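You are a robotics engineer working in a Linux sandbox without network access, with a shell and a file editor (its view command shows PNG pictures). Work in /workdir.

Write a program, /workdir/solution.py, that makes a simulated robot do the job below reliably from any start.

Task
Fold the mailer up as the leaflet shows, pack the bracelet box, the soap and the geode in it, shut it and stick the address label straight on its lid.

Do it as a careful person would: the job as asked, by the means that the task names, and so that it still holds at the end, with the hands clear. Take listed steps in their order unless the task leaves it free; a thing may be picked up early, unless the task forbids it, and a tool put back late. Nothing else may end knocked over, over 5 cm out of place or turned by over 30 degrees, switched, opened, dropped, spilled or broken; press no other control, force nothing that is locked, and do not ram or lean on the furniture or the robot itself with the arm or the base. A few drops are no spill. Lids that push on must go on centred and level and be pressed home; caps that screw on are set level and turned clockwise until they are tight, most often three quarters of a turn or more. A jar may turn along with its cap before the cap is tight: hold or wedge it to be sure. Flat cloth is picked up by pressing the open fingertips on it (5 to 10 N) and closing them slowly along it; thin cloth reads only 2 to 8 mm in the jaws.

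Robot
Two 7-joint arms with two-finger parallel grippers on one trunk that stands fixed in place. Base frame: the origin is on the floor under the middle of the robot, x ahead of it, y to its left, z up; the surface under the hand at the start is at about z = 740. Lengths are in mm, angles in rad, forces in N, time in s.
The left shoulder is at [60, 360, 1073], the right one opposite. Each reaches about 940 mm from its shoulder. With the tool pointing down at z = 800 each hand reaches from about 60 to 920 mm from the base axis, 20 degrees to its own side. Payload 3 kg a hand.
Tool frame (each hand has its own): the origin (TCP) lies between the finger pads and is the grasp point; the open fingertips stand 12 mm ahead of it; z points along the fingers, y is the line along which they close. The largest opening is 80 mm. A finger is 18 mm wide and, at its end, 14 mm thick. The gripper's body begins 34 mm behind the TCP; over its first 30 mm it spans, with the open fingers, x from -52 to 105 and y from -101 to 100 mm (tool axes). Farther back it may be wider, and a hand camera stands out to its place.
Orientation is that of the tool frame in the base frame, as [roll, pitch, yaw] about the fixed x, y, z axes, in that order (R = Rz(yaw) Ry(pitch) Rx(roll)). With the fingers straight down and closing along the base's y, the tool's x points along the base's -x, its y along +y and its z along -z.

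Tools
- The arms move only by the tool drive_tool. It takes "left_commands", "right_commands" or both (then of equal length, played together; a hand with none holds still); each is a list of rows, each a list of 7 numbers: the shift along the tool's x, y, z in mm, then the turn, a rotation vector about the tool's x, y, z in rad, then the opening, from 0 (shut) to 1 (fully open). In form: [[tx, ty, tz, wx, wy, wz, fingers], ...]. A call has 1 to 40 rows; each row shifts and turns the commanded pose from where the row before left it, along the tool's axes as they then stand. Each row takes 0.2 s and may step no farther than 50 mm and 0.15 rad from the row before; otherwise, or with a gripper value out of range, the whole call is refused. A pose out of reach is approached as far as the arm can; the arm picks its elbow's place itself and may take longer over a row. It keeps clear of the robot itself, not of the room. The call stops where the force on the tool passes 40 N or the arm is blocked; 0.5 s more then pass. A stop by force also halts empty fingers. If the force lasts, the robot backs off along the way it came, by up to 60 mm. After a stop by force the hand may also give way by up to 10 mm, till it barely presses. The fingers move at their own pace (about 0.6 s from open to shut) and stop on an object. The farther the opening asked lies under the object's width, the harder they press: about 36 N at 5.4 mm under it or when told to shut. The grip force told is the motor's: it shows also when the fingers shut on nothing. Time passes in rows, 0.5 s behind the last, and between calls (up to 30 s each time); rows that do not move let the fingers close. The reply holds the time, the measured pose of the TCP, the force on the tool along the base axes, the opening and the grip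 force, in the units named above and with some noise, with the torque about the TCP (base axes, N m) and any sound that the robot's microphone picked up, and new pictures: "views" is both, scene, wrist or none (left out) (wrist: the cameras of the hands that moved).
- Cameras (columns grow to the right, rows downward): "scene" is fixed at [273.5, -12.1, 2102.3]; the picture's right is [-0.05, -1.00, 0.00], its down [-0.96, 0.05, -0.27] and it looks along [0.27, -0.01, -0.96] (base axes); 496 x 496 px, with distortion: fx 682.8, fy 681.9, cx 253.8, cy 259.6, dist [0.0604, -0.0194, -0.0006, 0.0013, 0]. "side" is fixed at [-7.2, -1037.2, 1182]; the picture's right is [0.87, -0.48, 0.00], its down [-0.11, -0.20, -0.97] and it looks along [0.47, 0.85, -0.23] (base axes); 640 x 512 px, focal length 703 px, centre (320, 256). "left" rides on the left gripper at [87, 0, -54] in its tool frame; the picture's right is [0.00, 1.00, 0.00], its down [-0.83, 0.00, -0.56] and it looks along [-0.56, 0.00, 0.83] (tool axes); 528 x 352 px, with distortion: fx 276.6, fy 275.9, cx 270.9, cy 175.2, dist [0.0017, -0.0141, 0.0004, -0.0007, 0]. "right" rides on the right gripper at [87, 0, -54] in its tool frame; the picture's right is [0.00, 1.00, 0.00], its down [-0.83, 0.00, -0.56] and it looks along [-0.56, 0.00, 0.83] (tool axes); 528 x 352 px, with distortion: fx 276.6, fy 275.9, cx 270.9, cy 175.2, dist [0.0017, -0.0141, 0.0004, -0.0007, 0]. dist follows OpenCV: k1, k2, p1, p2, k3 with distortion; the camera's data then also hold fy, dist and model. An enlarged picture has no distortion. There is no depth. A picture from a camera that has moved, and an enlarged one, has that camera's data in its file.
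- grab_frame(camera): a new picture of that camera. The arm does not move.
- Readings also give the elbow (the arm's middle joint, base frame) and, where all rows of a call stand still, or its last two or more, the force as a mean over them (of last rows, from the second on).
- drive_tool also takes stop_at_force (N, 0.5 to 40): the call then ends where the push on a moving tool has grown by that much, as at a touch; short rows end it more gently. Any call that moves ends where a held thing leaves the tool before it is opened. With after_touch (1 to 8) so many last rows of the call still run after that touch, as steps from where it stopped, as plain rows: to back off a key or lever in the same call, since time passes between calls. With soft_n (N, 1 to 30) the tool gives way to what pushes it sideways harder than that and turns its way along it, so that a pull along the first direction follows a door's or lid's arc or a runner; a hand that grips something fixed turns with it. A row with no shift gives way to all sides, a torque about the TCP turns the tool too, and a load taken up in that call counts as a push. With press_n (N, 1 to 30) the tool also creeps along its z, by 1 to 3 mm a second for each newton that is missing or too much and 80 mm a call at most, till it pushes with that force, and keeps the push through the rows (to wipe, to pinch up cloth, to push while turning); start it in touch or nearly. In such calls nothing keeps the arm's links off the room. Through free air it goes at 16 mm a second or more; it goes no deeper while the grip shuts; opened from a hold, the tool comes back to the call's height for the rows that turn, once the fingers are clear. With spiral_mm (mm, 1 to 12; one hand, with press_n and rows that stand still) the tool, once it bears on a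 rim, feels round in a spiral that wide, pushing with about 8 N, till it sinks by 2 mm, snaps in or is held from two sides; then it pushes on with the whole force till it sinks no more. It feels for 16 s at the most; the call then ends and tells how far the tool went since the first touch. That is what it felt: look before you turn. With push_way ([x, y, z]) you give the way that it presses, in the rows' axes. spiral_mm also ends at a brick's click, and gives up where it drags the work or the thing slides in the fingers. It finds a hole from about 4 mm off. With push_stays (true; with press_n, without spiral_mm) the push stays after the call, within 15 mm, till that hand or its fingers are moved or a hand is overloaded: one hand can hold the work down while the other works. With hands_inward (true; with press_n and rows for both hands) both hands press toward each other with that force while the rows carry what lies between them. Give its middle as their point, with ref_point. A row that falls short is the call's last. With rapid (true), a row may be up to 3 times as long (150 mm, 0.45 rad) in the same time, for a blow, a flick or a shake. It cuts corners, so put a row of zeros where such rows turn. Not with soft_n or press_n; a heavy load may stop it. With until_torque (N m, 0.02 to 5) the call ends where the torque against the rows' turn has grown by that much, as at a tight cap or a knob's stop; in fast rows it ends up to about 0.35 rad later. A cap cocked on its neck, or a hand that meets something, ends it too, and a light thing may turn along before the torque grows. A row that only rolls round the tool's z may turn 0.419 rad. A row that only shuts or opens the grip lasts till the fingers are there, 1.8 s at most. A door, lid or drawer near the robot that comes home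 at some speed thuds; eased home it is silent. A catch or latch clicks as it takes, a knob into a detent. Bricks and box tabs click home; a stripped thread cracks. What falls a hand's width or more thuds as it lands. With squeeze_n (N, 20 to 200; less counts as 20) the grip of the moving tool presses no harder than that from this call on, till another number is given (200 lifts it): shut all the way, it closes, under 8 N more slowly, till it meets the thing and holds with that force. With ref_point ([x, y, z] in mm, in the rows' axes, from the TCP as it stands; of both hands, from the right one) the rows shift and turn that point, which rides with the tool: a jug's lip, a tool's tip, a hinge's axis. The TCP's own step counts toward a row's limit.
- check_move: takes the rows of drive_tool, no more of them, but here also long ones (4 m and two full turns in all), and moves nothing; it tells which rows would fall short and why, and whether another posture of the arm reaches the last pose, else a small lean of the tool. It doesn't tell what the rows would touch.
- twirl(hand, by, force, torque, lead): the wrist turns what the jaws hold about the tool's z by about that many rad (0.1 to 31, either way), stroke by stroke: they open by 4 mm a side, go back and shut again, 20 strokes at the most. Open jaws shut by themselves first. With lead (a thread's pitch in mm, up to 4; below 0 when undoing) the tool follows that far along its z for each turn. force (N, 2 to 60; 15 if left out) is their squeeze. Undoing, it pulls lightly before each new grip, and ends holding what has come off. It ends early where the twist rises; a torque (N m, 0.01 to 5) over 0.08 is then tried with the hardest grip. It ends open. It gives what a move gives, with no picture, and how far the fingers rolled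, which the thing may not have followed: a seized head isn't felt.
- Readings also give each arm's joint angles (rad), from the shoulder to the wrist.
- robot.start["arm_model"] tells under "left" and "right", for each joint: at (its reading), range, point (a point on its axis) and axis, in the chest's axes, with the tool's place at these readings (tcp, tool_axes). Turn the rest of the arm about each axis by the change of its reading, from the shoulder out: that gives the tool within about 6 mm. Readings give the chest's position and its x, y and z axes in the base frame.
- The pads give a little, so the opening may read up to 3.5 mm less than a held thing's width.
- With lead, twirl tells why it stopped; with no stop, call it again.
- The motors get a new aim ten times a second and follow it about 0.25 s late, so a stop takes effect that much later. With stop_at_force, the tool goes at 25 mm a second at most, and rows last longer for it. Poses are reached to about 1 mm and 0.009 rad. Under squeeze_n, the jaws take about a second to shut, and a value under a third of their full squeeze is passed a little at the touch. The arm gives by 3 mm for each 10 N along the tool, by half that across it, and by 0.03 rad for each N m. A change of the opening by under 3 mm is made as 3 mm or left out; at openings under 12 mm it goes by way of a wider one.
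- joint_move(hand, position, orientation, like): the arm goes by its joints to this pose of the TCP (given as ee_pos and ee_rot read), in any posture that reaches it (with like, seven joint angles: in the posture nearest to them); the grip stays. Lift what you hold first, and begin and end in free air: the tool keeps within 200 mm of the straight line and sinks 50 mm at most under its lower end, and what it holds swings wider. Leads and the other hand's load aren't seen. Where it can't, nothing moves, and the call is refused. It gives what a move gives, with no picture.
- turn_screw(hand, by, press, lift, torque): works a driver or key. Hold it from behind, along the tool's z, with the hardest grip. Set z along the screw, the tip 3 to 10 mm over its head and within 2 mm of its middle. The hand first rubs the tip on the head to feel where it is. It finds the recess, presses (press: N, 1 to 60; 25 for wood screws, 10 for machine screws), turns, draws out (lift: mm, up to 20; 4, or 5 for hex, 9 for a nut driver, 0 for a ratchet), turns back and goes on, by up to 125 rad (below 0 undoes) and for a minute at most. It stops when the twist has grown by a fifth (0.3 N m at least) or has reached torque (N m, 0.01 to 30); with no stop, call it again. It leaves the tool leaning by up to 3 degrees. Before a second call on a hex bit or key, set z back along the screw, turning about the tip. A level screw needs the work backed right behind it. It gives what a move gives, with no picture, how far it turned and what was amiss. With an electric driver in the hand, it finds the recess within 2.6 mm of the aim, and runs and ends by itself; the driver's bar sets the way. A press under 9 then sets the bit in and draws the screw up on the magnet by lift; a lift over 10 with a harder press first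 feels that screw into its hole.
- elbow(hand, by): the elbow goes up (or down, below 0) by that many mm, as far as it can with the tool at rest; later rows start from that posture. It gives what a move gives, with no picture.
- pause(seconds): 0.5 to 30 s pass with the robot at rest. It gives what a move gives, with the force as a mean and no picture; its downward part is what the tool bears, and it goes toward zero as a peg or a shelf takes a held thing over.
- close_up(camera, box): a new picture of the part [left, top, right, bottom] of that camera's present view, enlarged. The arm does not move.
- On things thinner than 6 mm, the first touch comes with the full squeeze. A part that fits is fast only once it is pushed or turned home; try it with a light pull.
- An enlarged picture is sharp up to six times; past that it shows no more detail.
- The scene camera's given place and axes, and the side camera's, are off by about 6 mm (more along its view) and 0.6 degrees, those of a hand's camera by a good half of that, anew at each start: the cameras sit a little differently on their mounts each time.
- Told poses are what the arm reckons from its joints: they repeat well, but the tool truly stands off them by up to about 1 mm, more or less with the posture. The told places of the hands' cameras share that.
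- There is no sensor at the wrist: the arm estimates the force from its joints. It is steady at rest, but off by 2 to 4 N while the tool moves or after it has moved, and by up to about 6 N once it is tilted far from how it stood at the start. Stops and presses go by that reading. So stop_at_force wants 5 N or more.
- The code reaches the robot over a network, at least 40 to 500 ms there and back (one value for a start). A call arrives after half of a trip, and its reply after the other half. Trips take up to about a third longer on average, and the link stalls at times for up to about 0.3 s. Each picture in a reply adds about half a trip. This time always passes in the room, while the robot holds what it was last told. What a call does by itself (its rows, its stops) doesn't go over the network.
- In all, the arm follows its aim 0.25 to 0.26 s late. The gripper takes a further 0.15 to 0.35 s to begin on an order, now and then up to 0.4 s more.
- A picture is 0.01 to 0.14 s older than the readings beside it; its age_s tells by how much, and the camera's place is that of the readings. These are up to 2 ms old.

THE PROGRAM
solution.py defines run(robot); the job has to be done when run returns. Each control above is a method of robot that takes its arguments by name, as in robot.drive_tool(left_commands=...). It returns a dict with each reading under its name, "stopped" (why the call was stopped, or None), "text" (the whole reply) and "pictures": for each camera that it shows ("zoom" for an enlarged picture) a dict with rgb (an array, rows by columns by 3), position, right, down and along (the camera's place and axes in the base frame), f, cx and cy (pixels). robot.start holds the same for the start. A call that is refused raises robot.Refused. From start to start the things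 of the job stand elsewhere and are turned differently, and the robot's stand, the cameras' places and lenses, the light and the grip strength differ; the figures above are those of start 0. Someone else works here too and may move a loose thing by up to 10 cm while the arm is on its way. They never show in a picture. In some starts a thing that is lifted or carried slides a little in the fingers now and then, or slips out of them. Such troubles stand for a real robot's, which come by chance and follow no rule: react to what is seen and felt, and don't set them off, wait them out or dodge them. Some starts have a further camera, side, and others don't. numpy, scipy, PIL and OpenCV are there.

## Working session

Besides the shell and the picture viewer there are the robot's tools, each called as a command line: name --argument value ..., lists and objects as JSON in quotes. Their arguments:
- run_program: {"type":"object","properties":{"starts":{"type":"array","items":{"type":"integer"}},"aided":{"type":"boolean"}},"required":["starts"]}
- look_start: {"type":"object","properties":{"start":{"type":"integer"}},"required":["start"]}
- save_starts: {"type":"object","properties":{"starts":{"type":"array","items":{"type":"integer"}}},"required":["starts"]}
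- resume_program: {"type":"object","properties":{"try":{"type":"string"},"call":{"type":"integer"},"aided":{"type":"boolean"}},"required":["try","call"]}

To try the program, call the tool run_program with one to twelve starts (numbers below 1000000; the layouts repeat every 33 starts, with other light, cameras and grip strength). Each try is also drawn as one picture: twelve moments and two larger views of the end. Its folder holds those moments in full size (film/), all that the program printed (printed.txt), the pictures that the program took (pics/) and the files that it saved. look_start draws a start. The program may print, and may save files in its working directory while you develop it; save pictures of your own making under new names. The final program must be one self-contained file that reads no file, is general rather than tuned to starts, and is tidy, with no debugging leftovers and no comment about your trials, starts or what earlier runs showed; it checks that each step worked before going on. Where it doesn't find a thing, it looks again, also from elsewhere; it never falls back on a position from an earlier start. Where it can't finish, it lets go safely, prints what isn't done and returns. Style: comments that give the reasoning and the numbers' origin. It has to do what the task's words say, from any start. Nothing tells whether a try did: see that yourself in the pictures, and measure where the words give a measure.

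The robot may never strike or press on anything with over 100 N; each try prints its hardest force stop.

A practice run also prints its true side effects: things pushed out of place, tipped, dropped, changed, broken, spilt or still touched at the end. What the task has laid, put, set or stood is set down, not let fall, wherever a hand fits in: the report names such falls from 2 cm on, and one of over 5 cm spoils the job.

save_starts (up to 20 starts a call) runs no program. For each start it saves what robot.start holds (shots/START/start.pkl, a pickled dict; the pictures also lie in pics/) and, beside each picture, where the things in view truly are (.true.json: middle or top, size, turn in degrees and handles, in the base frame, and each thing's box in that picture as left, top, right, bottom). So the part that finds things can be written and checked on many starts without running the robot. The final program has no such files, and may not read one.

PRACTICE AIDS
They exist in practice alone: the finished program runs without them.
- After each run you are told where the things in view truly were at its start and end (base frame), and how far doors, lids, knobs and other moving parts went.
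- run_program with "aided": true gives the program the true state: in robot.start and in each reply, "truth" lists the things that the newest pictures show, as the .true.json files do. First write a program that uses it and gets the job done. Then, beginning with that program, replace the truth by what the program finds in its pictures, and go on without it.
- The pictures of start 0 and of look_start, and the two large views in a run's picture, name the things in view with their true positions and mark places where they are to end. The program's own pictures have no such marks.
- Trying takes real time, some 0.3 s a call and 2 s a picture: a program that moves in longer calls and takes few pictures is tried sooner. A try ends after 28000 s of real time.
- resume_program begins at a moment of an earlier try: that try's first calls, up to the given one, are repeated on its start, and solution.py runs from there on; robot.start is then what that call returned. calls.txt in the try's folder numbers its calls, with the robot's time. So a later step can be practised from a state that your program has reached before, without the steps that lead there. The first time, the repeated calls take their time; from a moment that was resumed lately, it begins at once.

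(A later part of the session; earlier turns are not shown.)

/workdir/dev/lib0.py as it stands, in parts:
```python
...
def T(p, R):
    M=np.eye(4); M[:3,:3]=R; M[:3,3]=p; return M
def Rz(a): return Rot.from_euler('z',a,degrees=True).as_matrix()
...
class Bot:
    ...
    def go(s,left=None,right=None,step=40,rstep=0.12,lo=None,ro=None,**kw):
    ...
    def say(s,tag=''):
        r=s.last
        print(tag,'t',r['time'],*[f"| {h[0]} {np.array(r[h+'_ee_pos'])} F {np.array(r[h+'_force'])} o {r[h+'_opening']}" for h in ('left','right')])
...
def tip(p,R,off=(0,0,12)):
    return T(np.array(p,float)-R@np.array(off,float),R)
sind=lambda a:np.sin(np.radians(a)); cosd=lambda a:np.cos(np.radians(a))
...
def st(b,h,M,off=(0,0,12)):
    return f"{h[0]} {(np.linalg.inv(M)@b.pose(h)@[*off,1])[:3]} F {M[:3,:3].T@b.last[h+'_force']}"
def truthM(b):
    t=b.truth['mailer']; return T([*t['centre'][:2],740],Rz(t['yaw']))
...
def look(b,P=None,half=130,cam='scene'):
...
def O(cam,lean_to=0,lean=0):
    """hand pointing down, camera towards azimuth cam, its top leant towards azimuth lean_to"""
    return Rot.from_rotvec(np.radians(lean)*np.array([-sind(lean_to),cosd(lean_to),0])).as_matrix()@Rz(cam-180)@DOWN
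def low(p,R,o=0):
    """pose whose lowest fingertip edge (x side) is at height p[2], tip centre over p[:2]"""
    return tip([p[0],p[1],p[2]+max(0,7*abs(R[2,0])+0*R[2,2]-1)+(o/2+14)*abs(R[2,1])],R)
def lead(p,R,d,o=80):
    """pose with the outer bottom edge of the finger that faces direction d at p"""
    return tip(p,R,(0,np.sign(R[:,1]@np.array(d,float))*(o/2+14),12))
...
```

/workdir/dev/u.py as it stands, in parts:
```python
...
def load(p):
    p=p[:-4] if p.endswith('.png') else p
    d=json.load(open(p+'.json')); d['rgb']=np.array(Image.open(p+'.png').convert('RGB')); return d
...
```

```bash
cd /workdir; cat dev/geo.py; cat dev/e4.py; cat dev/u.py dev/mont.py
```

```text
import numpy as np, cv2, pickle
from scipy.spatial import cKDTree
exec(open('/workdir/dev/u.py').read())
# panel: parent, hinge point, outward direction, outline (flat coordinates)
def panels():
    P={'base':(None,None,None,[(-93,-54),(93,-54),(93,54),(-93,54)]),
       'F':('base',(0,-54),(0,-1),[(-90.5,-54),(90.5,-54),(90.5,-111.5),(-90.5,-111.5)]),
       'B':('base',(0,54),(0,1),[(-90.5,54),(90.5,54),(90.5,111.5),(-90.5,111.5)]),
       'L':('B',(0,111.5),(0,1),[(-82.5,111.5),(82.5,111.5),(82.5,215.5),(-82.5,215.5)]),
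       'tuck':('L',(0,215.5),(0,1),[(-77,215.5),(77,215.5),(77,245),(75.5,253),(71,260),(63,265.2),(53,266.8),(-53,266.8),(-63,265.2),(-71,260),(-75.5,253),(-77,245)])}
    for n,s in (('r',1),('l',-1)):
        m=lambda q:[(s*u,v) for u,v in q]
        ear=[(90,56.8),(135.2,56.8),(139.2,61),(139.2,93.5),(114.3,107.7),(90,109.3)]
        P[n+'be']=('B',(s*90,0),(s,0),m(ear)); P[n+'fe']=('F',(s*90,0),(s,0),m([(u,-v) for u,v in ear]))
        P[n+'w']=('L',(s*81.3,0),(s,0),m([(81.3,114),(89.7,115.2),(97.7,118.8),(105.4,124.5),(114.5,134),(123.5,146.5),(130.4,158.5),(130.4,191.5),(81.3,209.2)]))
        P[n+'o']=('base',(s*93,0),(s,0),m([(93,-55.3),(151,-55.3),(151,55.3),(93,55.3)]))
        P[n+'t']=(n+'o',(s*151,0),(s,0),m([(151,-51.2),(158,-51),(158,51),(151,51.2)]))
        P[n+'i']=(n+'t',(s*158,0),(s,0),m([(158,-51),(213.2,-47.9),(213.2,47.9),(158,51)]))
    return P
PAN=panels()
def frames(A):
    F={}
    for n,(par,h,d,_) in PAN.items():
        if par is None: F[n]=np.eye(4); continue
        R=Rot.from_rotvec(np.cross([*d,0],[0,0,1])*np.radians(A.get(n,0))).as_matrix(); p=np.array([*h,1.5])
        F[n]=F[par]@T(p-R@p,R)
    return F
def ap(M,p): return np.asarray(p,float)@M[:3,:3].T+M[:3,3]
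def _fill(q,st=3):
    q=np.array(q,np.float32); g=np.stack(np.meshgrid(np.arange(q[:,0].min(),q[:,0].max(),st*2),np.arange(q[:,1].min(),q[:,1].max(),st*2)),-1).reshape(-1,2)
    g=[p for p in g if cv2.pointPolygonTest(q,tuple(map(float,p)),False)>0]
    for a,b in zip(q,np.roll(q,-1,0)): g+=list(np.linspace(a,b,int(np.linalg.norm(b-a)/st)+2))
    return np.c_[np.array(g),np.full(len(g),1.5)]
PTS={n:_fill(p[3]) for n,p in PAN.items()}
def hand_boxes(o):
    B={'body':(T([0,0,-50],np.eye(3)),(21,97,15)),'body2':(T([0,0,-85],np.eye(3)),(27,101,20)),
       'cam':(T([92,0,-67],Ry(-34)),(13,13,13)),'stalk':(T([55,0,-90],Ry(-30)),(35,5,5)),'box':(T([-40,0,-73],np.eye(3)),(12,15,19)),
       'lump':(T([3,-55,-135],np.eye(3)),(32,30,18))}
    for s in (1,-1):
        B['tip%+d'%s]=(T([0,s*(o/2+7),2],np.eye(3)),(9,7,10)); B['knuckle%+d'%s]=(T([0,s*(o/2+17),-24],np.eye(3)),(10,8,10))
    return B
LUMP=-1
def sdbox(M,h,p):
    q=np.abs((p-M[:3,3])@M[:3,:3])-h
def sdcap(a,b,r,p):
    d=b-a; t=np.clip((p-a)@d/(d@d),0,1); return np.linalg.norm(p-a-t[:,None]*d,axis=1)-r
def hand_sd(H,o,p):
    D={n:sdbox(H@M,np.array(h),p) for n,(M,h) in hand_boxes(o).items()}
    D['flange']=sdcap(ap(H,[0,0,-150]),ap(H,[0,0,-170]),43,p); D['wrist']=sdcap(ap(H,[0,0,-205]),ap(H,[0,0,-240]),47,p)
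    return D
def hand_pts(H,o):
    out={}
    for n,(M,h) in hand_boxes(o).items():
        g=np.stack(np.meshgrid(*[np.linspace(-a,a,max(2,int(a/4)+1)) for a in h]),-1).reshape(-1,3); out[n]=ap(H@M,g)
    a=np.linspace(0,6.28,20)
    out['flange']=ap(H,[(r*np.cos(t),r*np.sin(t),z) for t in a for r,z in ((43,-115),(43,-140),(43,-170),(47,-200),(47,-240),(40,-285))])
    return out
def clear(H,o,A,skip=(),lim=8,table=True):
    """near pairs between a hand (mailer frame) and the blank / table"""
    F=frames(A); out=[]
    for n in PAN:
        for k,d in hand_sd(H,o,ap(F[n],PTS[n])).items():
            if d.min()-1.5<lim and not any(s in (n,k,k[:3]+':'+n) for s in skip): out.append((round(float(d.min()-1.5)),k,n))
    if table:
        for k,p in hand_pts(H,o).items():
            if p[:,2].min()<lim and not k.startswith('tip'): out.append((round(float(p[:,2].min())),k,'table'))
    return sorted(out)
def hh(H1,o1,H2,o2):
    return min((round(float(d.min())),k,n) for n,p in hand_pts(H2,o2).items() for k,d in hand_sd(H1,o1,p).items())
AM=pickle.load(open('/workdir/shots/0/start.pkl','rb'))['arm_model']
def fk(h,q):
    m=AM[h]; M=T([0,0,1073.2],np.eye(3)); pts=[]; ax=[]
    for i in range(7):
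        p=np.array(m['point'][i]); a=np.array(m['axis'][i]); pts.append(ap(M,p)); ax.append(M[:3,:3]@a)
        R=Rot.from_rotvec(a*(q[i]-m['at'][i])).as_matrix(); M=M@T(p-R@p,R)
    return M@T(m['tcp'],np.array(m['tool_axes']).T),np.array(pts),np.array(ax)
def ik(h,H,q=None,n=150):
    m=AM[h]; q=np.array(m['at'] if q is None else q); lo,hi=np.array(m['range']).T
    for i in range(n):
        M,p,a=fk(h,q); e=np.r_[(H[:3,3]-M[:3,3])/300,Rot.from_matrix(H[:3,:3]@M[:3,:3].T).as_rotvec()]
        if np.linalg.norm(e)<1e-3 and i>5: break
        J=np.r_[np.cross(a,M[:3,3]-p).T/300,a.T]; Ji=J.T@np.linalg.inv(J@J.T+1e-3*np.eye(6))
        c=(q-(lo+hi)/2)/((hi-lo)/2); dq=Ji@e-(np.eye(7)-Ji@J)@(c**5)*0.3
        q=np.clip(q+dq*min(1,.25/np.abs(dq).max()),lo,hi)
    return q,np.linalg.norm(e)*300
def draw(A,hands,views=((0,2),(1,2),(0,1)),s=1.0,size=(520,380),c=(0,40,110)):
    F=frames(A); ims=[]
    for i,j in views:
        im=np.full((size[1],size[0],3),255,np.uint8)
        px=lambda p:np.c_[(p[:,i]-c[i])*s+size[0]/2,size[1]/2-(p[:,j]-c[j])*s].astype(np.int32)
        if j==2: y=int(size[1]/2+c[2]*s); cv2.line(im,(0,y),(size[0],y),(150,100,50),1)
        for n in PAN: cv2.polylines(im,[px(ap(F[n],np.c_[PAN[n][3],np.full(len(PAN[n][3]),1.5)]))],True,(0,140,140),2)
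        for (H,o),col in zip(hands,((200,0,0),(0,0,200))):
            for p in hand_pts(H,o).values(): cv2.polylines(im,[cv2.convexHull(px(p))],True,col,1)
        ims.append(im)
    return np.hstack(ims)
def run(robot):
    b=Bot(robot); M=T([502,-33,740],Rz(-98)); b.open['right']=0
    R=lambda t: ori([-sind(t),0,-cosd(t)],[-1,0,1])
    b.truth['mailer']={'centre':[502,-33,780]}
    b.r.start.setdefault('pictures',{})
    def rep(t): print(t,b.last['time'],look(b,cam='side',half=150))
    P=lambda a,r,t=45: M@tip([93+r*cosd(a),0,r*sind(a)],R(t))
    fw=[P(a,92) for a in (80,100,120,135,143)]; bk=[P(a,92) for a in (120,100,80,60)]
    for i in range(3):
        b.go(right=fw+bk,step=35); rep('cycle')
    for w in (5,15,30):
        b.go(right=fw,step=35); robot.pause(seconds=w); rep('held')
        b.go(right=bk,step=35); rep(w)
    robot.pause(seconds=30); rep('30s')
import json, numpy as np, cv2
from PIL import Image
exec(open('/workdir/dev/lib0.py').read())
def load(p):
    p=p[:-4] if p.endswith('.png') else p
    d=json.load(open(p+'.json')); d['rgb']=np.array(Image.open(p+'.png').convert('RGB')); return d
def rect(pic,O,U,V,ur,vr,s):
    u,v=np.meshgrid(np.arange(ur[0],ur[1],1/s),np.arange(vr[1],vr[0],-1/s))
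    P=np.array(O,float)+u[...,None]*np.array(U)+v[...,None]*np.array(V)
    q=project(pic,P).astype(np.float32)
    return cv2.remap(pic['rgb'],q[...,0],q[...,1],cv2.INTER_CUBIC)
def grid(im,ur,vr,s,step=10,lab=20):
    im=im.copy(); o=im.copy()
    for u in range(int(np.ceil(ur[0]/step)*step),int(ur[1]),step):
        x=int(round((u-ur[0])*s)); cv2.line(o,(x,0),(x,im.shape[0]),(255,255,0),1)
        if u%lab==0: cv2.putText(im,str(u),(x-10,12),0,.4,(255,0,0),1);cv2.putText(o,str(u),(x-10,12),0,.4,(255,0,0),1)
    for v in range(int(np.ceil(vr[0]/step)*step),int(vr[1]),step):
        y=int(round((vr[1]-v)*s)); cv2.line(o,(0,y),(im.shape[1],y),(255,255,0),1)
        if v%lab==0: cv2.putText(im,str(v),(0,y+4),0,.4,(255,0,0),1);cv2.putText(o,str(v),(0,y+4),0,.4,(255,0,0),1)
    return cv2.addWeighted(im,.7,o,.3,0)
import sys
from PIL import Image
# usage: mont.py out cols scale files...
out,cols,sc=sys.argv[1],int(sys.argv[2]),float(sys.argv[3])
ims=[Image.open(f).convert('RGB') for f in sys.argv[4:]]
ims=[i.resize((int(i.width*sc),int(i.height*sc)),Image.LANCZOS) for i in ims]
w=max(i.width for i in ims); h=max(i.height for i in ims)
W=Image.new('RGB',(w*cols,h*((len(ims)+cols-1)//cols)))
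for k,im in enumerate(ims): W.paste(im,((k%cols)*w,(k//cols)*h))
W.save(out)
```

View /workdir/shots/3/pics/000_scene.png

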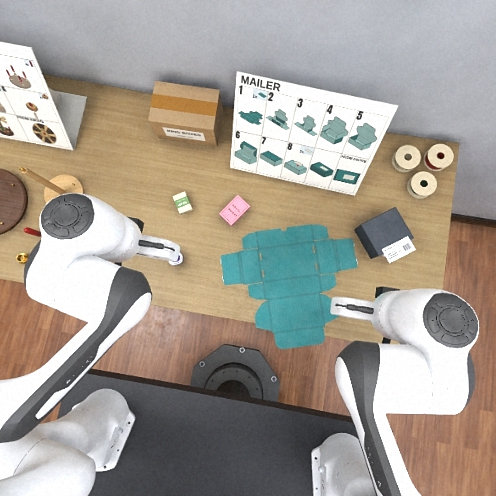

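```bash
cd /workdir; ls shots/3 shots/3/pics pics; python3 -c "
import json
d=json.load(open('shots/3/pics/000_scene.true.json'))
for t in (d if isinstance(d,list) else d['things']): print(t)
"
```

```text
pics:
all.png
leaf.png
m.png
m2.png

shots/3:
pics
start.pkl

shots/3/pics:
000_left.json
000_left.png
000_left.true.json
000_right.json
000_right.png
000_right.true.json
000_scene.json
000_scene.png
000_scene.true.json
000_side.json
000_side.png
000_side.true.json
{'name': 'mailer', 'centre': [609.0, -110.0, 742.0], 'size': [186.0, 108.0, 3.0], 'yaw': 108.0, 'tilt': 0, 'foot_top_z': [740.0, 743.0], 'box': [258, 241, 320, 282]}
{'name': 'bracelet box', 'centre': [742.0, 90.0, 749.0], 'size': [56.0, 88.0, 19.0], 'yaw': -124.0, 'tilt': 0, 'foot_top_z': [740.0, 759.0], 'box': [219, 195, 250, 226]}
{'name': 'mailer inside', 'top': [606.0, -111.0, 743.0], 'size': [142.0, 81.0], 'yaw': 108.0}
{'name': 'soap', 'centre': [738.0, 262.0, 749.0], 'size': [44.0, 64.0, 18.0], 'yaw': 123.0, 'tilt': 0, 'foot_top_z': [740.0, 758.0], 'box': [173, 191, 193, 215]}
{'name': 'geode', 'centre': [556.0, 249.0, 749.0], 'size': [48.0, 56.0, 19.0], 'yaw': 148.0, 'tilt': 0, 'foot_top_z': [740.0, 759.0], 'box': [168, 252, 184, 266]}
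{'name': 'address label', 'centre': [691.0, -420.0, 815.0], 'size': [88.0, 46.0, 0.0], 'yaw': -53.0, 'tilt': 0, 'foot_top_z': [815.0, 816.0], 'box': [382, 237, 415, 263]}
{'name': 'mailer left lid wing', 'centre': [483.0, -258.0, 742.0], 'handles': [[479.0, -281.0, 742.0]], 'moves': 'turns', 'axis': [-0.95, -0.3, 0.0], 'pivot': [479.0, -237.0, 742.0], 'now': -0.0, 'shut_open': [90.0, 0.0], 'box': [320, 294, 339, 324]}
{'name': 'mailer left back ear', 'centre': [566.0, -243.0, 742.0], 'handles': [[575.0, -259.0, 742.0]], 'moves': 'turns', 'axis': [-0.95, -0.3, 0.0], 'pivot': [557.0, -221.0, 742.0], 'now': -0.0, 'shut_open': [90.0, 0.0], 'box': [319, 273, 336, 292]}
{'name': 'mailer lid', 'centre': [453.0, -160.0, 742.0], 'moves': 'turns', 'axis': [-0.3, 0.95, 0.0], 'pivot': [503.0, -144.0, 742.0], 'now': -0.0, 'shut_open': [90.0, 0.0], 'box': [268, 293, 325, 334]}
{'name': 'mailer tuck flap', 'centre': [378.0, -183.0, 741.0], 'handles': [[362.0, -189.0, 741.0]], 'moves': 'turns', 'axis': [-0.3, 0.95, 0.0], 'pivot': [403.0, -175.0, 742.0], 'now': 0.0, 'shut_open': [90.0, 0.0], 'box': [274, 326, 325, 349]}
{'name': 'mailer back wall', 'centre': [530.0, -135.0, 742.0], 'moves': 'turns', 'axis': [-0.3, 0.95, 0.0], 'pivot': [558.0, -126.0, 742.0], 'now': -0.0, 'shut_open': [90.0, 0.0], 'box': [263, 274, 321, 300]}
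{'name': 'mailer right inner wall', 'centre': [553.0, 68.0, 742.0], 'handles': [[547.0, 88.0, 742.0]], 'moves': 'turns', 'axis': [0.95, 0.3, 0.0], 'pivot': [562.0, 41.0, 742.0], 'now': -0.0, 'shut_open': [90.0, 0.0], 'box': [220, 252, 242, 285]}
{'name': 'mailer left outer wall', 'centre': [646.0, -227.0, 742.0], 'moves': 'turns', 'axis': [-0.95, -0.3, 0.0], 'pivot': [637.0, -199.0, 742.0], 'now': -0.0, 'shut_open': [90.0, 0.0], 'box': [315, 238, 339, 274]}
{'name': 'mailer left wall top', 'centre': [656.0, -258.0, 742.0], 'moves': 'turns', 'axis': [-0.95, -0.3, 0.0], 'pivot': [655.0, -254.0, 742.0], 'now': -0.0, 'shut_open': [90.0, 0.0], 'box': [333, 239, 340, 271]}
{'name': 'mailer left inner wall', 'centre': [666.0, -288.0, 742.0], 'handles': [[672.0, -308.0, 742.0]], 'moves': 'turns', 'axis': [-0.95, -0.3, 0.0], 'pivot': [657.0, -261.0, 742.0], 'now': -0.0, 'shut_open': [90.0, 0.0], 'box': [335, 238, 358, 271]}
{'name': 'mailer right wall top', 'centre': [563.0, 37.0, 742.0], 'moves': 'turns', 'axis': [0.95, 0.3, 0.0], 'pivot': [564.0, 34.0, 742.0], 'now': -0.0, 'shut_open': [90.0, 0.0], 'box': [238, 252, 243, 284]}
```

View /workdir/pics/leaf.png

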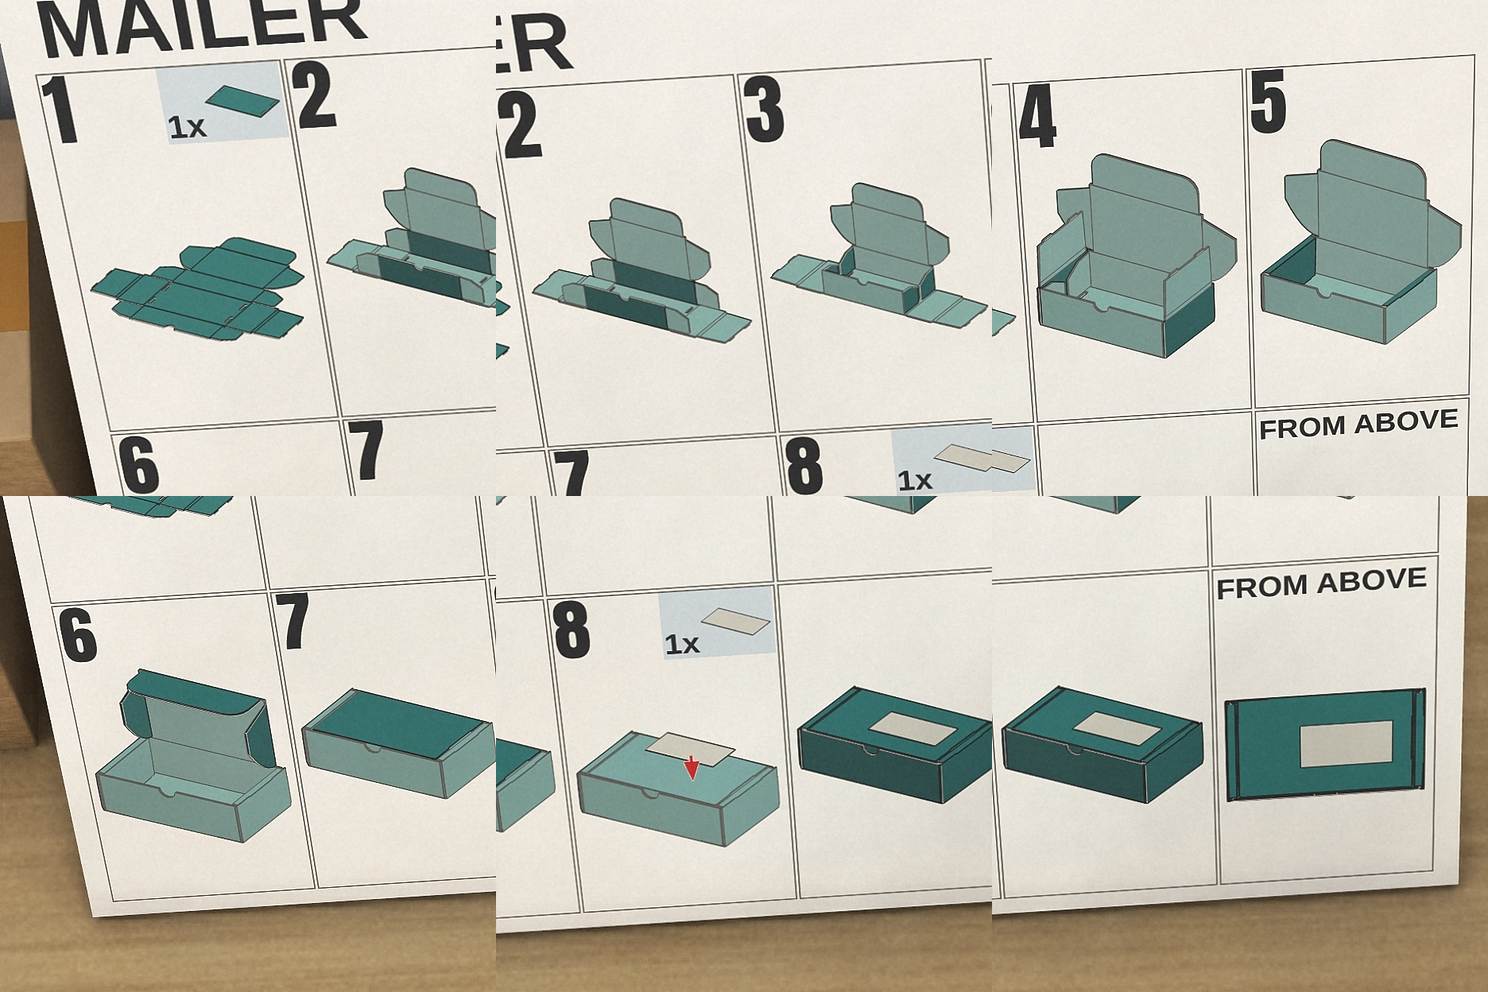

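```bash
cd /workdir; cat >> dev/lib0.py <<'EOF'
def via(b,h,P,z=900):
    """waypoints: up, across, down"""
    A=b.cmd[h].copy(); B=P.copy(); A[2,3]=max(A[2,3],z); B[2,3]=max(B[2,3],z); return [A,B,P]
def up(P,d): Q=P.copy(); Q[2,3]+=d; return Q
def azim(R): return np.degrees(np.arctan2(R[1,0],R[0,0]))
EOF
cat > dev/e5.py <<'EOF'
def run(robot):
    b=Bot(robot); M=truthM(b)
    def rep(t,h='right',cam='scene'): print(t,b.last['time'],st(b,h,M),look(b,cam=cam))
    # drag with R: fingers along u
    P=lambda M,z: M@tip([0,0,z],O(90))
    print(azim(P(M,0)[:3,:3]))
    b.go(right=[P(M,150),P(M,15)]); b.go(right=P(M,0),step=5); rep('press')
    M1=T([520,-90,740],Rz(108)); b.go(right=P(M1,0),step=20); M=M1; rep('moved')
    for y in (72,36,0):
        M=T([520,-90,740],Rz(y)); b.go(right=P(M,0),rstep=.1); rep('turn')
    b.go(right=P(M,100)); rep('up')
EOF
cat dev/lib0.py dev/e5.py > solution.py
```

```text
(no output)
```

run_program --starts '[3]' --aided true

```text
start 3: the program ran to its end; ended at 14 s after 13 calls; force stops 1, the hardest at 40 N; side effects: none; picture: runs/018_start3/film.png
truly, at the start (base frame, mm): mailer middle [609.0, -110.0, 742.0], turned 108.0 degrees; bracelet box middle [742.0, 90.0, 749.0], turned -124.0 degrees; mailer inside top [606.0, -111.0, 743.0], turned 108.0 degrees; soap middle [738.0, 262.0, 749.0], turned 123.0 degrees; geode middle [556.0, 249.0, 749.0], turned 148.0 degrees; address label middle [691.0, -420.0, 815.0], turned -53.0 degrees; mailer left lid wing middle [483.0, -258.0, 742.0], turned to -0.0 degrees (shut 90.0, open 0.0); mailer left back ear middle [566.0, -243.0, 742.0], turned to -0.0 degrees (shut 90.0, open 0.0); mailer lid middle [453.0, -160.0, 742.0], turned to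 -0.0 degrees (shut 90.0, open 0.0); mailer tuck flap middle [378.0, -183.0, 741.0], turned to 0.0 degrees (shut 90.0, open 0.0); mailer back wall middle [530.0, -135.0, 742.0], turned to -0.0 degrees (shut 90.0, open 0.0); mailer right inner wall middle [553.0, 68.0, 742.0], turned to -0.0 degrees (shut 90.0, open 0.0); mailer left outer wall middle [646.0, -227.0, 742.0], turned to -0.0 degrees (shut 90.0, open 0.0); mailer left wall top middle [656.0, -258.0, 742.0], turned to -0.0 degrees (shut 90.0, open 0.0); mailer left inner wall middle [666.0, -288.0, 742.0], turned to -0.0 degrees (shut 90.0, open 0.0); mailer right wall top middle [563.0, 37.0, 742.0], turned to -0.0 degrees (shut 90.0, open 0.0)
truly, at the end (base frame, mm): mailer middle [566.0, -109.0, 742.0], turned 100.0 degrees; bracelet box middle [742.0, 90.0, 749.0], turned -124.0 degrees; mailer inside top [562.0, -110.0, 743.0], turned 100.0 degrees; soap middle [738.0, 262.0, 749.0], turned 123.0 degrees; geode middle [556.0, 249.0, 749.0], turned 148.0 degrees; address label middle [691.0, -420.0, 815.0], turned -53.0 degrees; mailer back wall middle [484.0, -123.0, 742.0], turned to -0.0 degrees (shut 90.0, open 0.0); mailer right back ear middle [467.0, -11.0, 742.0], turned to 0.0 degrees (shut 90.0, open 0.0); mailer right outer wall middle [546.0, 11.0, 742.0], turned to 0.0 degrees (shut 90.0, open 0.0); mailer lid middle [404.0, -137.0, 742.0], turned to 0.0 degrees (shut 90.0, open 0.0); mailer front wall middle [648.0, -96.0, 742.0], turned to 0.0 degrees (shut 90.0, open 0.0); mailer right wall top middle [540.0, 43.0, 742.0], turned to -0.0 degrees (shut 90.0, open 0.0); mailer right lid wing middle [386.0, -35.0, 742.0], turned to 0.0 degrees (shut 90.0, open 0.0); mailer left back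 ear middle [505.0, -235.0, 742.0], turned to 0.0 degrees (shut 90.0, open 0.0); mailer right front ear middle [628.0, 16.0, 742.0], turned to 0.0 degrees (shut 90.0, open 0.0); mailer left outer wall middle [587.0, -230.0, 742.0], turned to 0.0 degrees (shut 90.0, open 0.0)
truly, parts that move: mailer left lid wing turns from 90 (shut) to 0 (open) degrees: -0 at the start, -0 to -0 on the way, -0 at the end; mailer left back ear turns from 90 (shut) to 0 (open) degrees: -0 at the start, -0 to -0 on the way, 0 at the end; mailer lid turns from 90 (shut) to 0 (open) degrees: -0 at the start, -0 to -0 on the way, 0 at the end; mailer tuck flap turns from 90 (shut) to 0 (open) degrees: 0 at the start, 0 to 0 on the way, 0 at the end; mailer back wall turns from 90 (shut) to 0 (open) degrees: -0 at the start, -0 to -0 on the way, -0 at the end; mailer right inner wall turns from 90 (shut) to 0 (open) degrees: -0 at the start, -0 to -0 on the way, 0 at the end; mailer left outer wall turns from 90 (shut) to 0 (open) degrees: -0 at the start, -0 to 0.1 on the way, 0 at the end; mailer left wall top turns from 90 (shut) to 0 (open) degrees: -0 at the start, -0 to -0 on the way, 0 at the end
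-162.0
STOP stopped in row 3 (right hand): the force on the tool passed its limit 
press 4.1 r [-0.4  0.3  2.9] F [ 1.5 -1.3  0.5]  [([609.0, -110.0, 741.0], 108.0, 0)]
moved 5.8 r [ 0.5 -0.8  3. ] F [-0.5 -4.7  7. ]  [([582.0, -102.0, 742.0], 110.0, 0)]
turn 8.0 r [ 0.1 -0.8  2.8] F [ 0.7 -2.9  6.5]  [([574.0, -107.0, 741.0], 106.0, 0)]
turn 10.1 r [ 0.5 -0.4  2.8] F [2.2 0.5 7.1]  [([568.0, -107.0, 741.0], 103.0, 0)]
turn 12.2 r [0.3 0.3 2.9] F [2.4 1.4 5.1]  [([566.0, -109.0, 741.0], 100.0, 0)]
up 13.6 r [ -0.1  -0.1 100.1] F [ 1.5  1.9 -0.7]  [([566.0, -109.0, 742.0], 100.0, 0)]
```

```bash
cd /workdir; cat > dev/e5.py <<'EOF'
def run(robot):
    b=Bot(robot); M=truthM(b)
    def rep(t,h='right',cam='scene'): print(t,b.last['time'],st(b,h,M),look(b,cam=cam))
    P=lambda M,z: M@tip([0,0,z],O(90))
    b.go(right=[P(M,150),P(M,7)],ro=0); b.go(right=P(M,2),step=1.5); rep('press')
    for z,dx in ((2,-40),(0.5,-40),(-2,-40),(-5,40)):
        b.go(right=P(M,z),step=2); M=T([dx,0,0],np.eye(3))@M; b.go(right=P(M,z),step=10); rep(z)
    b.go(right=P(M,60)); rep('up'); M=truthM(b)
    # two hands on the outer walls
    def two(M,z): return dict(left=tip((M@[122,0,z,1])[:3],O(180)),right=tip((M@[-122,0,z,1])[:3],O(180)))
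    b.go(**two(M,80),lo=0); b.go(**two(M,7)); b.go(**two(M,-1),step=1.5); rep('two')
    for k in range(2):
        ps=[two(M@T([0,0,0],Rz(-a)),-1) for a in range(5,31,5)]
        b.go(left=[p['left'] for p in ps],right=[p['right'] for p in ps]); M=M@T([0,0,0],Rz(-30)); rep(azim(M)); b.say()
EOF
cat dev/lib0.py dev/e5.py > solution.py
```

```text
(no output)
```

run_program --starts '[3]' --aided true

```text
start 3: the program ran to its end; ended at 22 s after 25 calls; force stops 3, the hardest at 40 N; side effects: none; picture: runs/019_start3/film.png
truly, at the start (base frame, mm): mailer middle [609.0, -110.0, 742.0], turned 108.0 degrees; bracelet box middle [742.0, 90.0, 749.0], turned -124.0 degrees; mailer inside top [606.0, -111.0, 743.0], turned 108.0 degrees; soap middle [738.0, 262.0, 749.0], turned 123.0 degrees; geode middle [556.0, 249.0, 749.0], turned 148.0 degrees; address label middle [691.0, -420.0, 815.0], turned -53.0 degrees; mailer left lid wing middle [483.0, -258.0, 742.0], turned to -0.0 degrees (shut 90.0, open 0.0); mailer left back ear middle [566.0, -243.0, 742.0], turned to -0.0 degrees (shut 90.0, open 0.0); mailer lid middle [453.0, -160.0, 742.0], turned to -0.0 degrees (shut 90.0, open 0.0); mailer tuck flap middle [378.0, -183.0, 741.0], turned to 0.0 degrees (shut 90.0, open 0.0); mailer back wall middle [530.0, -135.0, 742.0], turned to -0.0 degrees (shut 90.0, open 0.0); mailer right inner wall middle [553.0, 68.0, 742.0], turned to -0.0 degrees (shut 90.0, open 0.0); mailer left outer wall middle [646.0, -227.0, 742.0], turned to -0.0 degrees (shut 90.0, open 0.0); mailer left wall top middle [656.0, -258.0, 742.0], turned to -0.0 degrees (shut 90.0, open 0.0); mailer left inner wall middle [666.0, -288.0, 742.0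], turned to -0.0 degrees (shut 90.0, open 0.0); mailer right wall top middle [563.0, 37.0, 742.0], turned to -0.0 degrees (shut 90.0, open 0.0)
truly, at the end (base frame, mm): mailer middle [507.0, -107.0, 741.0], turned 102.0 degrees; bracelet box middle [742.0, 90.0, 749.0], turned -124.0 degrees; mailer inside top [503.0, -108.0, 743.0], turned 102.0 degrees; soap middle [738.0, 262.0, 749.0], turned 123.0 degrees; geode middle [556.0, 249.0, 749.0], turned 148.0 degrees; address label middle [691.0, -420.0, 815.0], turned -53.0 degrees; mailer left outer wall middle [533.0, -227.0, 741.0], turned to -0.0 degrees (shut 90.0, open 0.0); mailer right outer wall middle [481.0, 13.0, 742.0], turned to 0.0 degrees (shut 90.0, open 0.0); mailer left wall top middle [540.0, -259.0, 742.0], turned to 0.5 degrees (shut 90.0, open 0.0); mailer right wall top middle [474.0, 44.0, 742.0], turned to 0.4 degrees (shut 90.0, open 0.0); mailer right front ear middle [563.0, 21.0, 742.0], turned to 0.0 degrees (shut 90.0, open 0.0); mailer left inner wall middle [546.0, -290.0, 742.0], turned to -0.0 degrees (shut 90.0, open 0.0); mailer left front ear middle [611.0, -201.0, 742.0], turned to 0.1 degrees (shut 90.0, open 0.0); mailer right inner wall middle [467.0, 75.0, 742.0], turned to 0.0 degrees (shut 90.0, open 0.0); mailer left back ear middle [451.0, -236.0, 742.0], turned to 0.0 degrees (shut 90.0, open 0.0); mailer right back ear middle [403.0, -14.0, 742.0], turned to 0.0 degrees (shut 90.0, open 0.0)
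truly, parts that move: mailer left lid wing turns from 90 (shut) to 0 (open) degrees: -0 at the start, -0 to -0 on the way, -0 at the end; mailer left back ear turns from 90 (shut) to 0 (open) degrees: -0 at the start, -0 to -0 on the way, 0 at the end; mailer lid turns from 90 (shut) to 0 (open) degrees: -0 at the start, -0 to -0 on the way, -0 at the end; mailer tuck flap turns from 90 (shut) to 0 (open) degrees: 0 at the start, 0 to 0 on the way, 0 at the end; mailer back wall turns from 90 (shut) to 0 (open) degrees: -0 at the start, -0 to -0 on the way, 0 at the end; mailer right inner wall turns from 90 (shut) to 0 (open) degrees: -0 at the start, -0 to -0 on the way, 0 at the end; mailer left outer wall turns from 90 (shut) to 0 (open) degrees: -0 at the start, -0 to -0 on the way, -0 at the end; mailer left wall top turns from 90 (shut) to 0 (open) degrees: -0 at the start, -0 to 0.5 on the way, 0.5 at the end
press 4.2 r [-0.9  0.   2.8] F [1.  1.1 4.3]  [([609.0, -110.0, 741.0], 108.0, 0)]
2 6.5 r [-0.5 -0.3  3. ] F [ 0.3 -2.6  3.1]  [([592.0, -109.0, 741.0], 109.0, 0)]
0.5 8.8 r [-0.3 -1.5  2.8] F [-1.1 -4.9  5.8]  [([557.0, -107.0, 741.0], 110.0, 0)]
-2 11.4 r [-0.8 -2.2  2.9] F [-0.2 -7.  10.5]  [([521.0, -106.0, 741.0], 112.0, 0)]
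STOP stopped in row 2 (right hand): the force on the tool passed its limit 
-5 13.5 r [11.7 34.8  3. ] F [1.  0.1 2.5]  [([522.0, -105.0, 741.0], 112.0, 0)]
up 14.6 r [-0.  -0.2 60.2] F [ 1.2 -1.1 -0.4]  [([522.0, -105.0, 741.0], 112.0, 0)]
two 19.9 r [-122.6   -0.3    2.8] F [0.3 1.5 8.9]  [([522.0, -105.0, 741.0], 112.0, 0)]
STOP stopped in row 3 (left hand): the force on the tool passed its limit a
82.00000000000001 21.2 r [-110.   -53.9    3.1] F [1.  1.6 1.3]  [([521.0, -107.0, 742.0], 107.0, 0)]
 t 21.2 | l [485.4   9.2 755.2] F [ 1.1 -0.8  1.2] o 0.0 | r [ 560.  -221.4  755.1] F [-1.4  1.2  1.3] o 0.0
STOP stopped in row 2 (left hand): the force on the tool passed its limit a
52.000000000000014 22.3 r [-76.8 -90.3   3.4] F [ 2.9  0.5 -1.5] lt=0 [([507.0, -107.0, 742.0], 102.0, 0)]
 t 22.3 | l [502.1  11.  755.1] F [ 1.4 -1.5  0.4] o 0.0 | r [ 545.8 -221.1  755.4] F [ 1.4  2.6 -1.5] o 0.0
```

```bash
cd /workdir
cat > dev/e5.py <<'EOF'
def cage(b,M,M1,cR,cL,aR,aL):
    def P(M,z,out):
        d={}
        for h,c,a in (('right',cR,aR),('left',cL,aL)):
            d[h]=M@tip([c[0]+out*np.sign(c[0]),c[1]+out*np.sign(c[1]),z],O(a))
        return d
    b.go(**P(M,100,10),lo=0,ro=0); b.go(**P(M,8,10)); b.go(**P(M,1,10),step=3); b.go(**P(M,1,0),step=4)
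    a0,a1=azim(M),azim(M1); n=int(abs(a1-a0)/5)+3
    ps=[P(T(M[:3,3]+(M1[:3,3]-M[:3,3])*t,Rz(a0+(a1-a0)*t)),1,0) for t in np.linspace(0,1,n+1)[1:]]
    b.go(left=[p['left'] for p in ps],right=[p['right'] for p in ps]); b.say()
    b.go(**P(M1,1,6),step=4); b.go(**P(M1,80,6))
def run(robot):
    b=Bot(robot); M=truthM(b)
    def rep(t,h='right',cam='scene'): print(t,b.last['time'],st(b,h,M),look(b,cam=cam))
    M1=T([520,-90,740],Rz(0))
    cage(b,M,M1,(-149.5,-70.8),(93,224),180,90); M=M1; rep('caged'); M=truthM(b)
    # a: L holds, R lifts the front wall
    H=lambda z: M@low([0,38,z],O(90,90,20),80)
    Rr=O(180); E=lambda a,pre: M@lead([0,-54-57.5*cosd(a)+pre*cosd(a),0.3+(57.5-pre*0.3)*sind(a)],Rr,[0,1,0])
    b.go(left=H(40),right=up(E(0,-8),40),lo=80,ro=80); b.go(left=H(7),right=up(E(0,-8),6)); b.go(left=H(-3),right=E(0,-8),step=1.5); rep('hold','left')
    b.go(right=E(0,5),step=2); rep('pre')
    for a in (10,30,50,70,85):
        b.go(right=[E(x,5) for x in np.linspace(a-(10 if a==10 else 15),a,4)[1:]]); rep(a,cam='side')
EOF
cat dev/lib0.py dev/e5.py > solution.py
```

```text
(no output)
```

run_program --starts '[3]' --aided true

```text
start 3: the program ran to its end; ended at 30 s after 24 calls; force stops 1, the hardest at 119 N; side effects: none; picture: runs/020_start3/film.png
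truly, at the start (base frame, mm): mailer middle [609.0, -110.0, 742.0], turned 108.0 degrees; bracelet box middle [742.0, 90.0, 749.0], turned -124.0 degrees; mailer inside top [606.0, -111.0, 743.0], turned 108.0 degrees; soap middle [738.0, 262.0, 749.0], turned 123.0 degrees; geode middle [556.0, 249.0, 749.0], turned 148.0 degrees; address label middle [691.0, -420.0, 815.0], turned -53.0 degrees; mailer left lid wing middle [483.0, -258.0, 742.0], turned to -0.0 degrees (shut 90.0, open 0.0); mailer left back ear middle [566.0, -243.0, 742.0], turned to -0.0 degrees (shut 90.0, open 0.0); mailer lid middle [453.0, -160.0, 742.0], turned to -0.0 degrees (shut 90.0, open 0.0); mailer tuck flap middle [378.0, -183.0, 741.0], turned to 0.0 degrees (shut 90.0, open 0.0); mailer back wall middle [530.0, -135.0, 742.0], turned to -0.0 degrees (shut 90.0, open 0.0); mailer right inner wall middle [553.0, 68.0, 742.0], turned to -0.0 degrees (shut 90.0, open 0.0); mailer left outer wall middle [646.0, -227.0, 742.0], turned to -0.0 degrees (shut 90.0, open 0.0); mailer left wall top middle [656.0, -258.0, 742.0], turned to -0.0 degrees (shut 90.0, open 0.0); mailer left inner wall middle [666.0, -288.0, 742.0], turned to -0.0 degrees (shut 90.0, open 0.0); mailer right wall top middle [563.0, 37.0, 742.0], turned to -0.0 degrees (shut 90.0, open 0.0)
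truly, at the end (base frame, mm): mailer middle [552.0, -115.0, 742.0], turned 80.0 degrees; bracelet box middle [742.0, 90.0, 749.0], turned -124.0 degrees; mailer inside top [548.0, -115.0, 743.0], turned 80.0 degrees; soap middle [738.0, 262.0, 749.0], turned 123.0 degrees; geode middle [556.0, 249.0, 749.0], turned 148.0 degrees; address label middle [691.0, -421.0, 815.0], turned -52.0 degrees; mailer right outer wall middle [573.0, 6.0, 742.0], turned to -0.0 degrees (shut 90.0, open 0.0); mailer right back ear middle [491.0, 10.0, 742.0], turned to 0.0 degrees (shut 90.0, open 0.0); mailer right wall top middle [578.0, 37.0, 742.0], turned to 0.0 degrees (shut 90.0, open 0.0); mailer right inner wall middle [583.0, 69.0, 742.0], turned to 0.0 degrees (shut 90.0, open 0.0); mailer right front ear middle [652.0, -17.0, 742.0], turned to 0.0 degrees (shut 90.0, open 0.0); mailer front wall middle [634.0, -129.0, 742.0], turned to 0.0 degrees (shut 90.0, open 0.0); mailer back wall middle [470.0, -101.0, 742.0], turned to -0.0 degrees (shut 90.0, open 0.0); mailer right lid wing middle [407.0, 14.0, 742.0], turned to 0.0 degrees (shut 90.0, open 0.0); mailer left outer wall middle [532.0, -236.0, 742.0], turned to 0.0 degrees (shut 90.0, open 0.0); mailer left front ear middle [614.0, -241.0, 742.0], turned to 0.0 degrees (shut 90.0, open 0.0)
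truly, parts that move: mailer left lid wing turns from 90 (shut) to 0 (open) degrees: -0 at the start, -0 to -0 on the way, 0 at the end; mailer left back ear turns from 90 (shut) to 0 (open) degrees: -0 at the start, -0 to -0 on the way, -0 at the end; mailer lid turns from 90 (shut) to 0 (open) degrees: -0 at the start, -0 to -0 on the way, -0 at the end; mailer tuck flap turns from 90 (shut) to 0 (open) degrees: 0 at the start, 0 to 0 on the way, 0 at the end; mailer back wall turns from 90 (shut) to 0 (open) degrees: -0 at the start, -0 to -0 on the way, -0 at the end; mailer right inner wall turns from 90 (shut) to 0 (open) degrees: -0 at the start, -0 to -0 on the way, 0 at the end; mailer left outer wall turns from 90 (shut) to 0 (open) degrees: -0 at the start, -0 to -0 on the way, 0 at the end; mailer left wall top turns from 90 (shut) to 0 (open) degrees: -0 at the start, -0 to 0.1 on the way, 0.1 at the end
STOP stopped in row 3 (right hand): the force on the tool passed its limit 
 t 13.8 | l [612.9 134.9 753.7] F [-0.1 -1.6  0.8] o 0.0 | r [ 371.  -162.4  755.4] F [0.3 1.1 0.2] o 0.0
caged 16.0 r [-155.2  -78.8   82.7] F [ 3.2  1.3 -0.1]  [([552.0, -115.0, 742.0], 80.0, 0)]
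TXT left hand out of reach, approached as far as the arm can: row 8 (row 8: the arm would meet the other arm; short by 10.0 mm and 0.052 rad)
hold 21.1 l [101.6  19.2  13.7] F [0.3 0.5 0.4]  [([552.0, -115.0, 742.0], 80.0, 0)]
pre 23.3 r [-22.6 -45.3  15.2] F [ 0.2 -0.1  0.9]  [([552.0, -115.0, 742.0], 80.0, 0)]
10 24.6 r [-22.5 -44.2  24.8] F [ 0.8 -2.3 -0.5]  [([552.0, -115.0, 742.0], 80.0, 0)]
30 26.0 r [-20.1 -39.   42.6] F [ 2.2 -0.5 -0.3]  [([552.0, -115.0, 742.0], 80.0, 0)]
50 27.3 r [-14.6 -28.5  58.2] F [ 1.8 -0.3 -1. ]  [([552.0, -115.0, 742.0], 80.0, 0)]
70 28.6 r [ -9.3 -17.2  67.8] F [-2.8 -8.2 -1.7]  [([552.0, -115.0, 742.0], 80.0, 0)]
85 30.0 r [-6.1 -7.8 71.6] F [ -6.8 -15.7  -2.9]  [([552.0, -115.0, 742.0], 80.0, 0)]
```

```bash
cd /workdir; cut -c1-260 runs/020_start3/calls.txt | head -12; ls runs/020_start3 runs/020_start3/film
```

```text
1 3.9 s drive_tool
2 5.3 s drive_tool
3 6.9 s drive_tool
4 8.3 s drive_tool
5 13.8 s drive_tool
6 15.0 s drive_tool
7 16.0 s drive_tool
8 16.1 s close_up
9 18.4 s drive_tool
10 19.1 s drive_tool
11 21.1 s drive_tool
12 21.2 s close_up
runs/020_start3:
calls.txt
film
film.png
pics
printed.txt
solution.py

runs/020_start3/film:
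00_0s.png
01_5s.png
02_5s.png
03_14s.png
04_14s.png
05_19s.png
06_19s.png
07_25s.png
08_25s.png
09_30s.png
10_30s.png
11_30s.png
```

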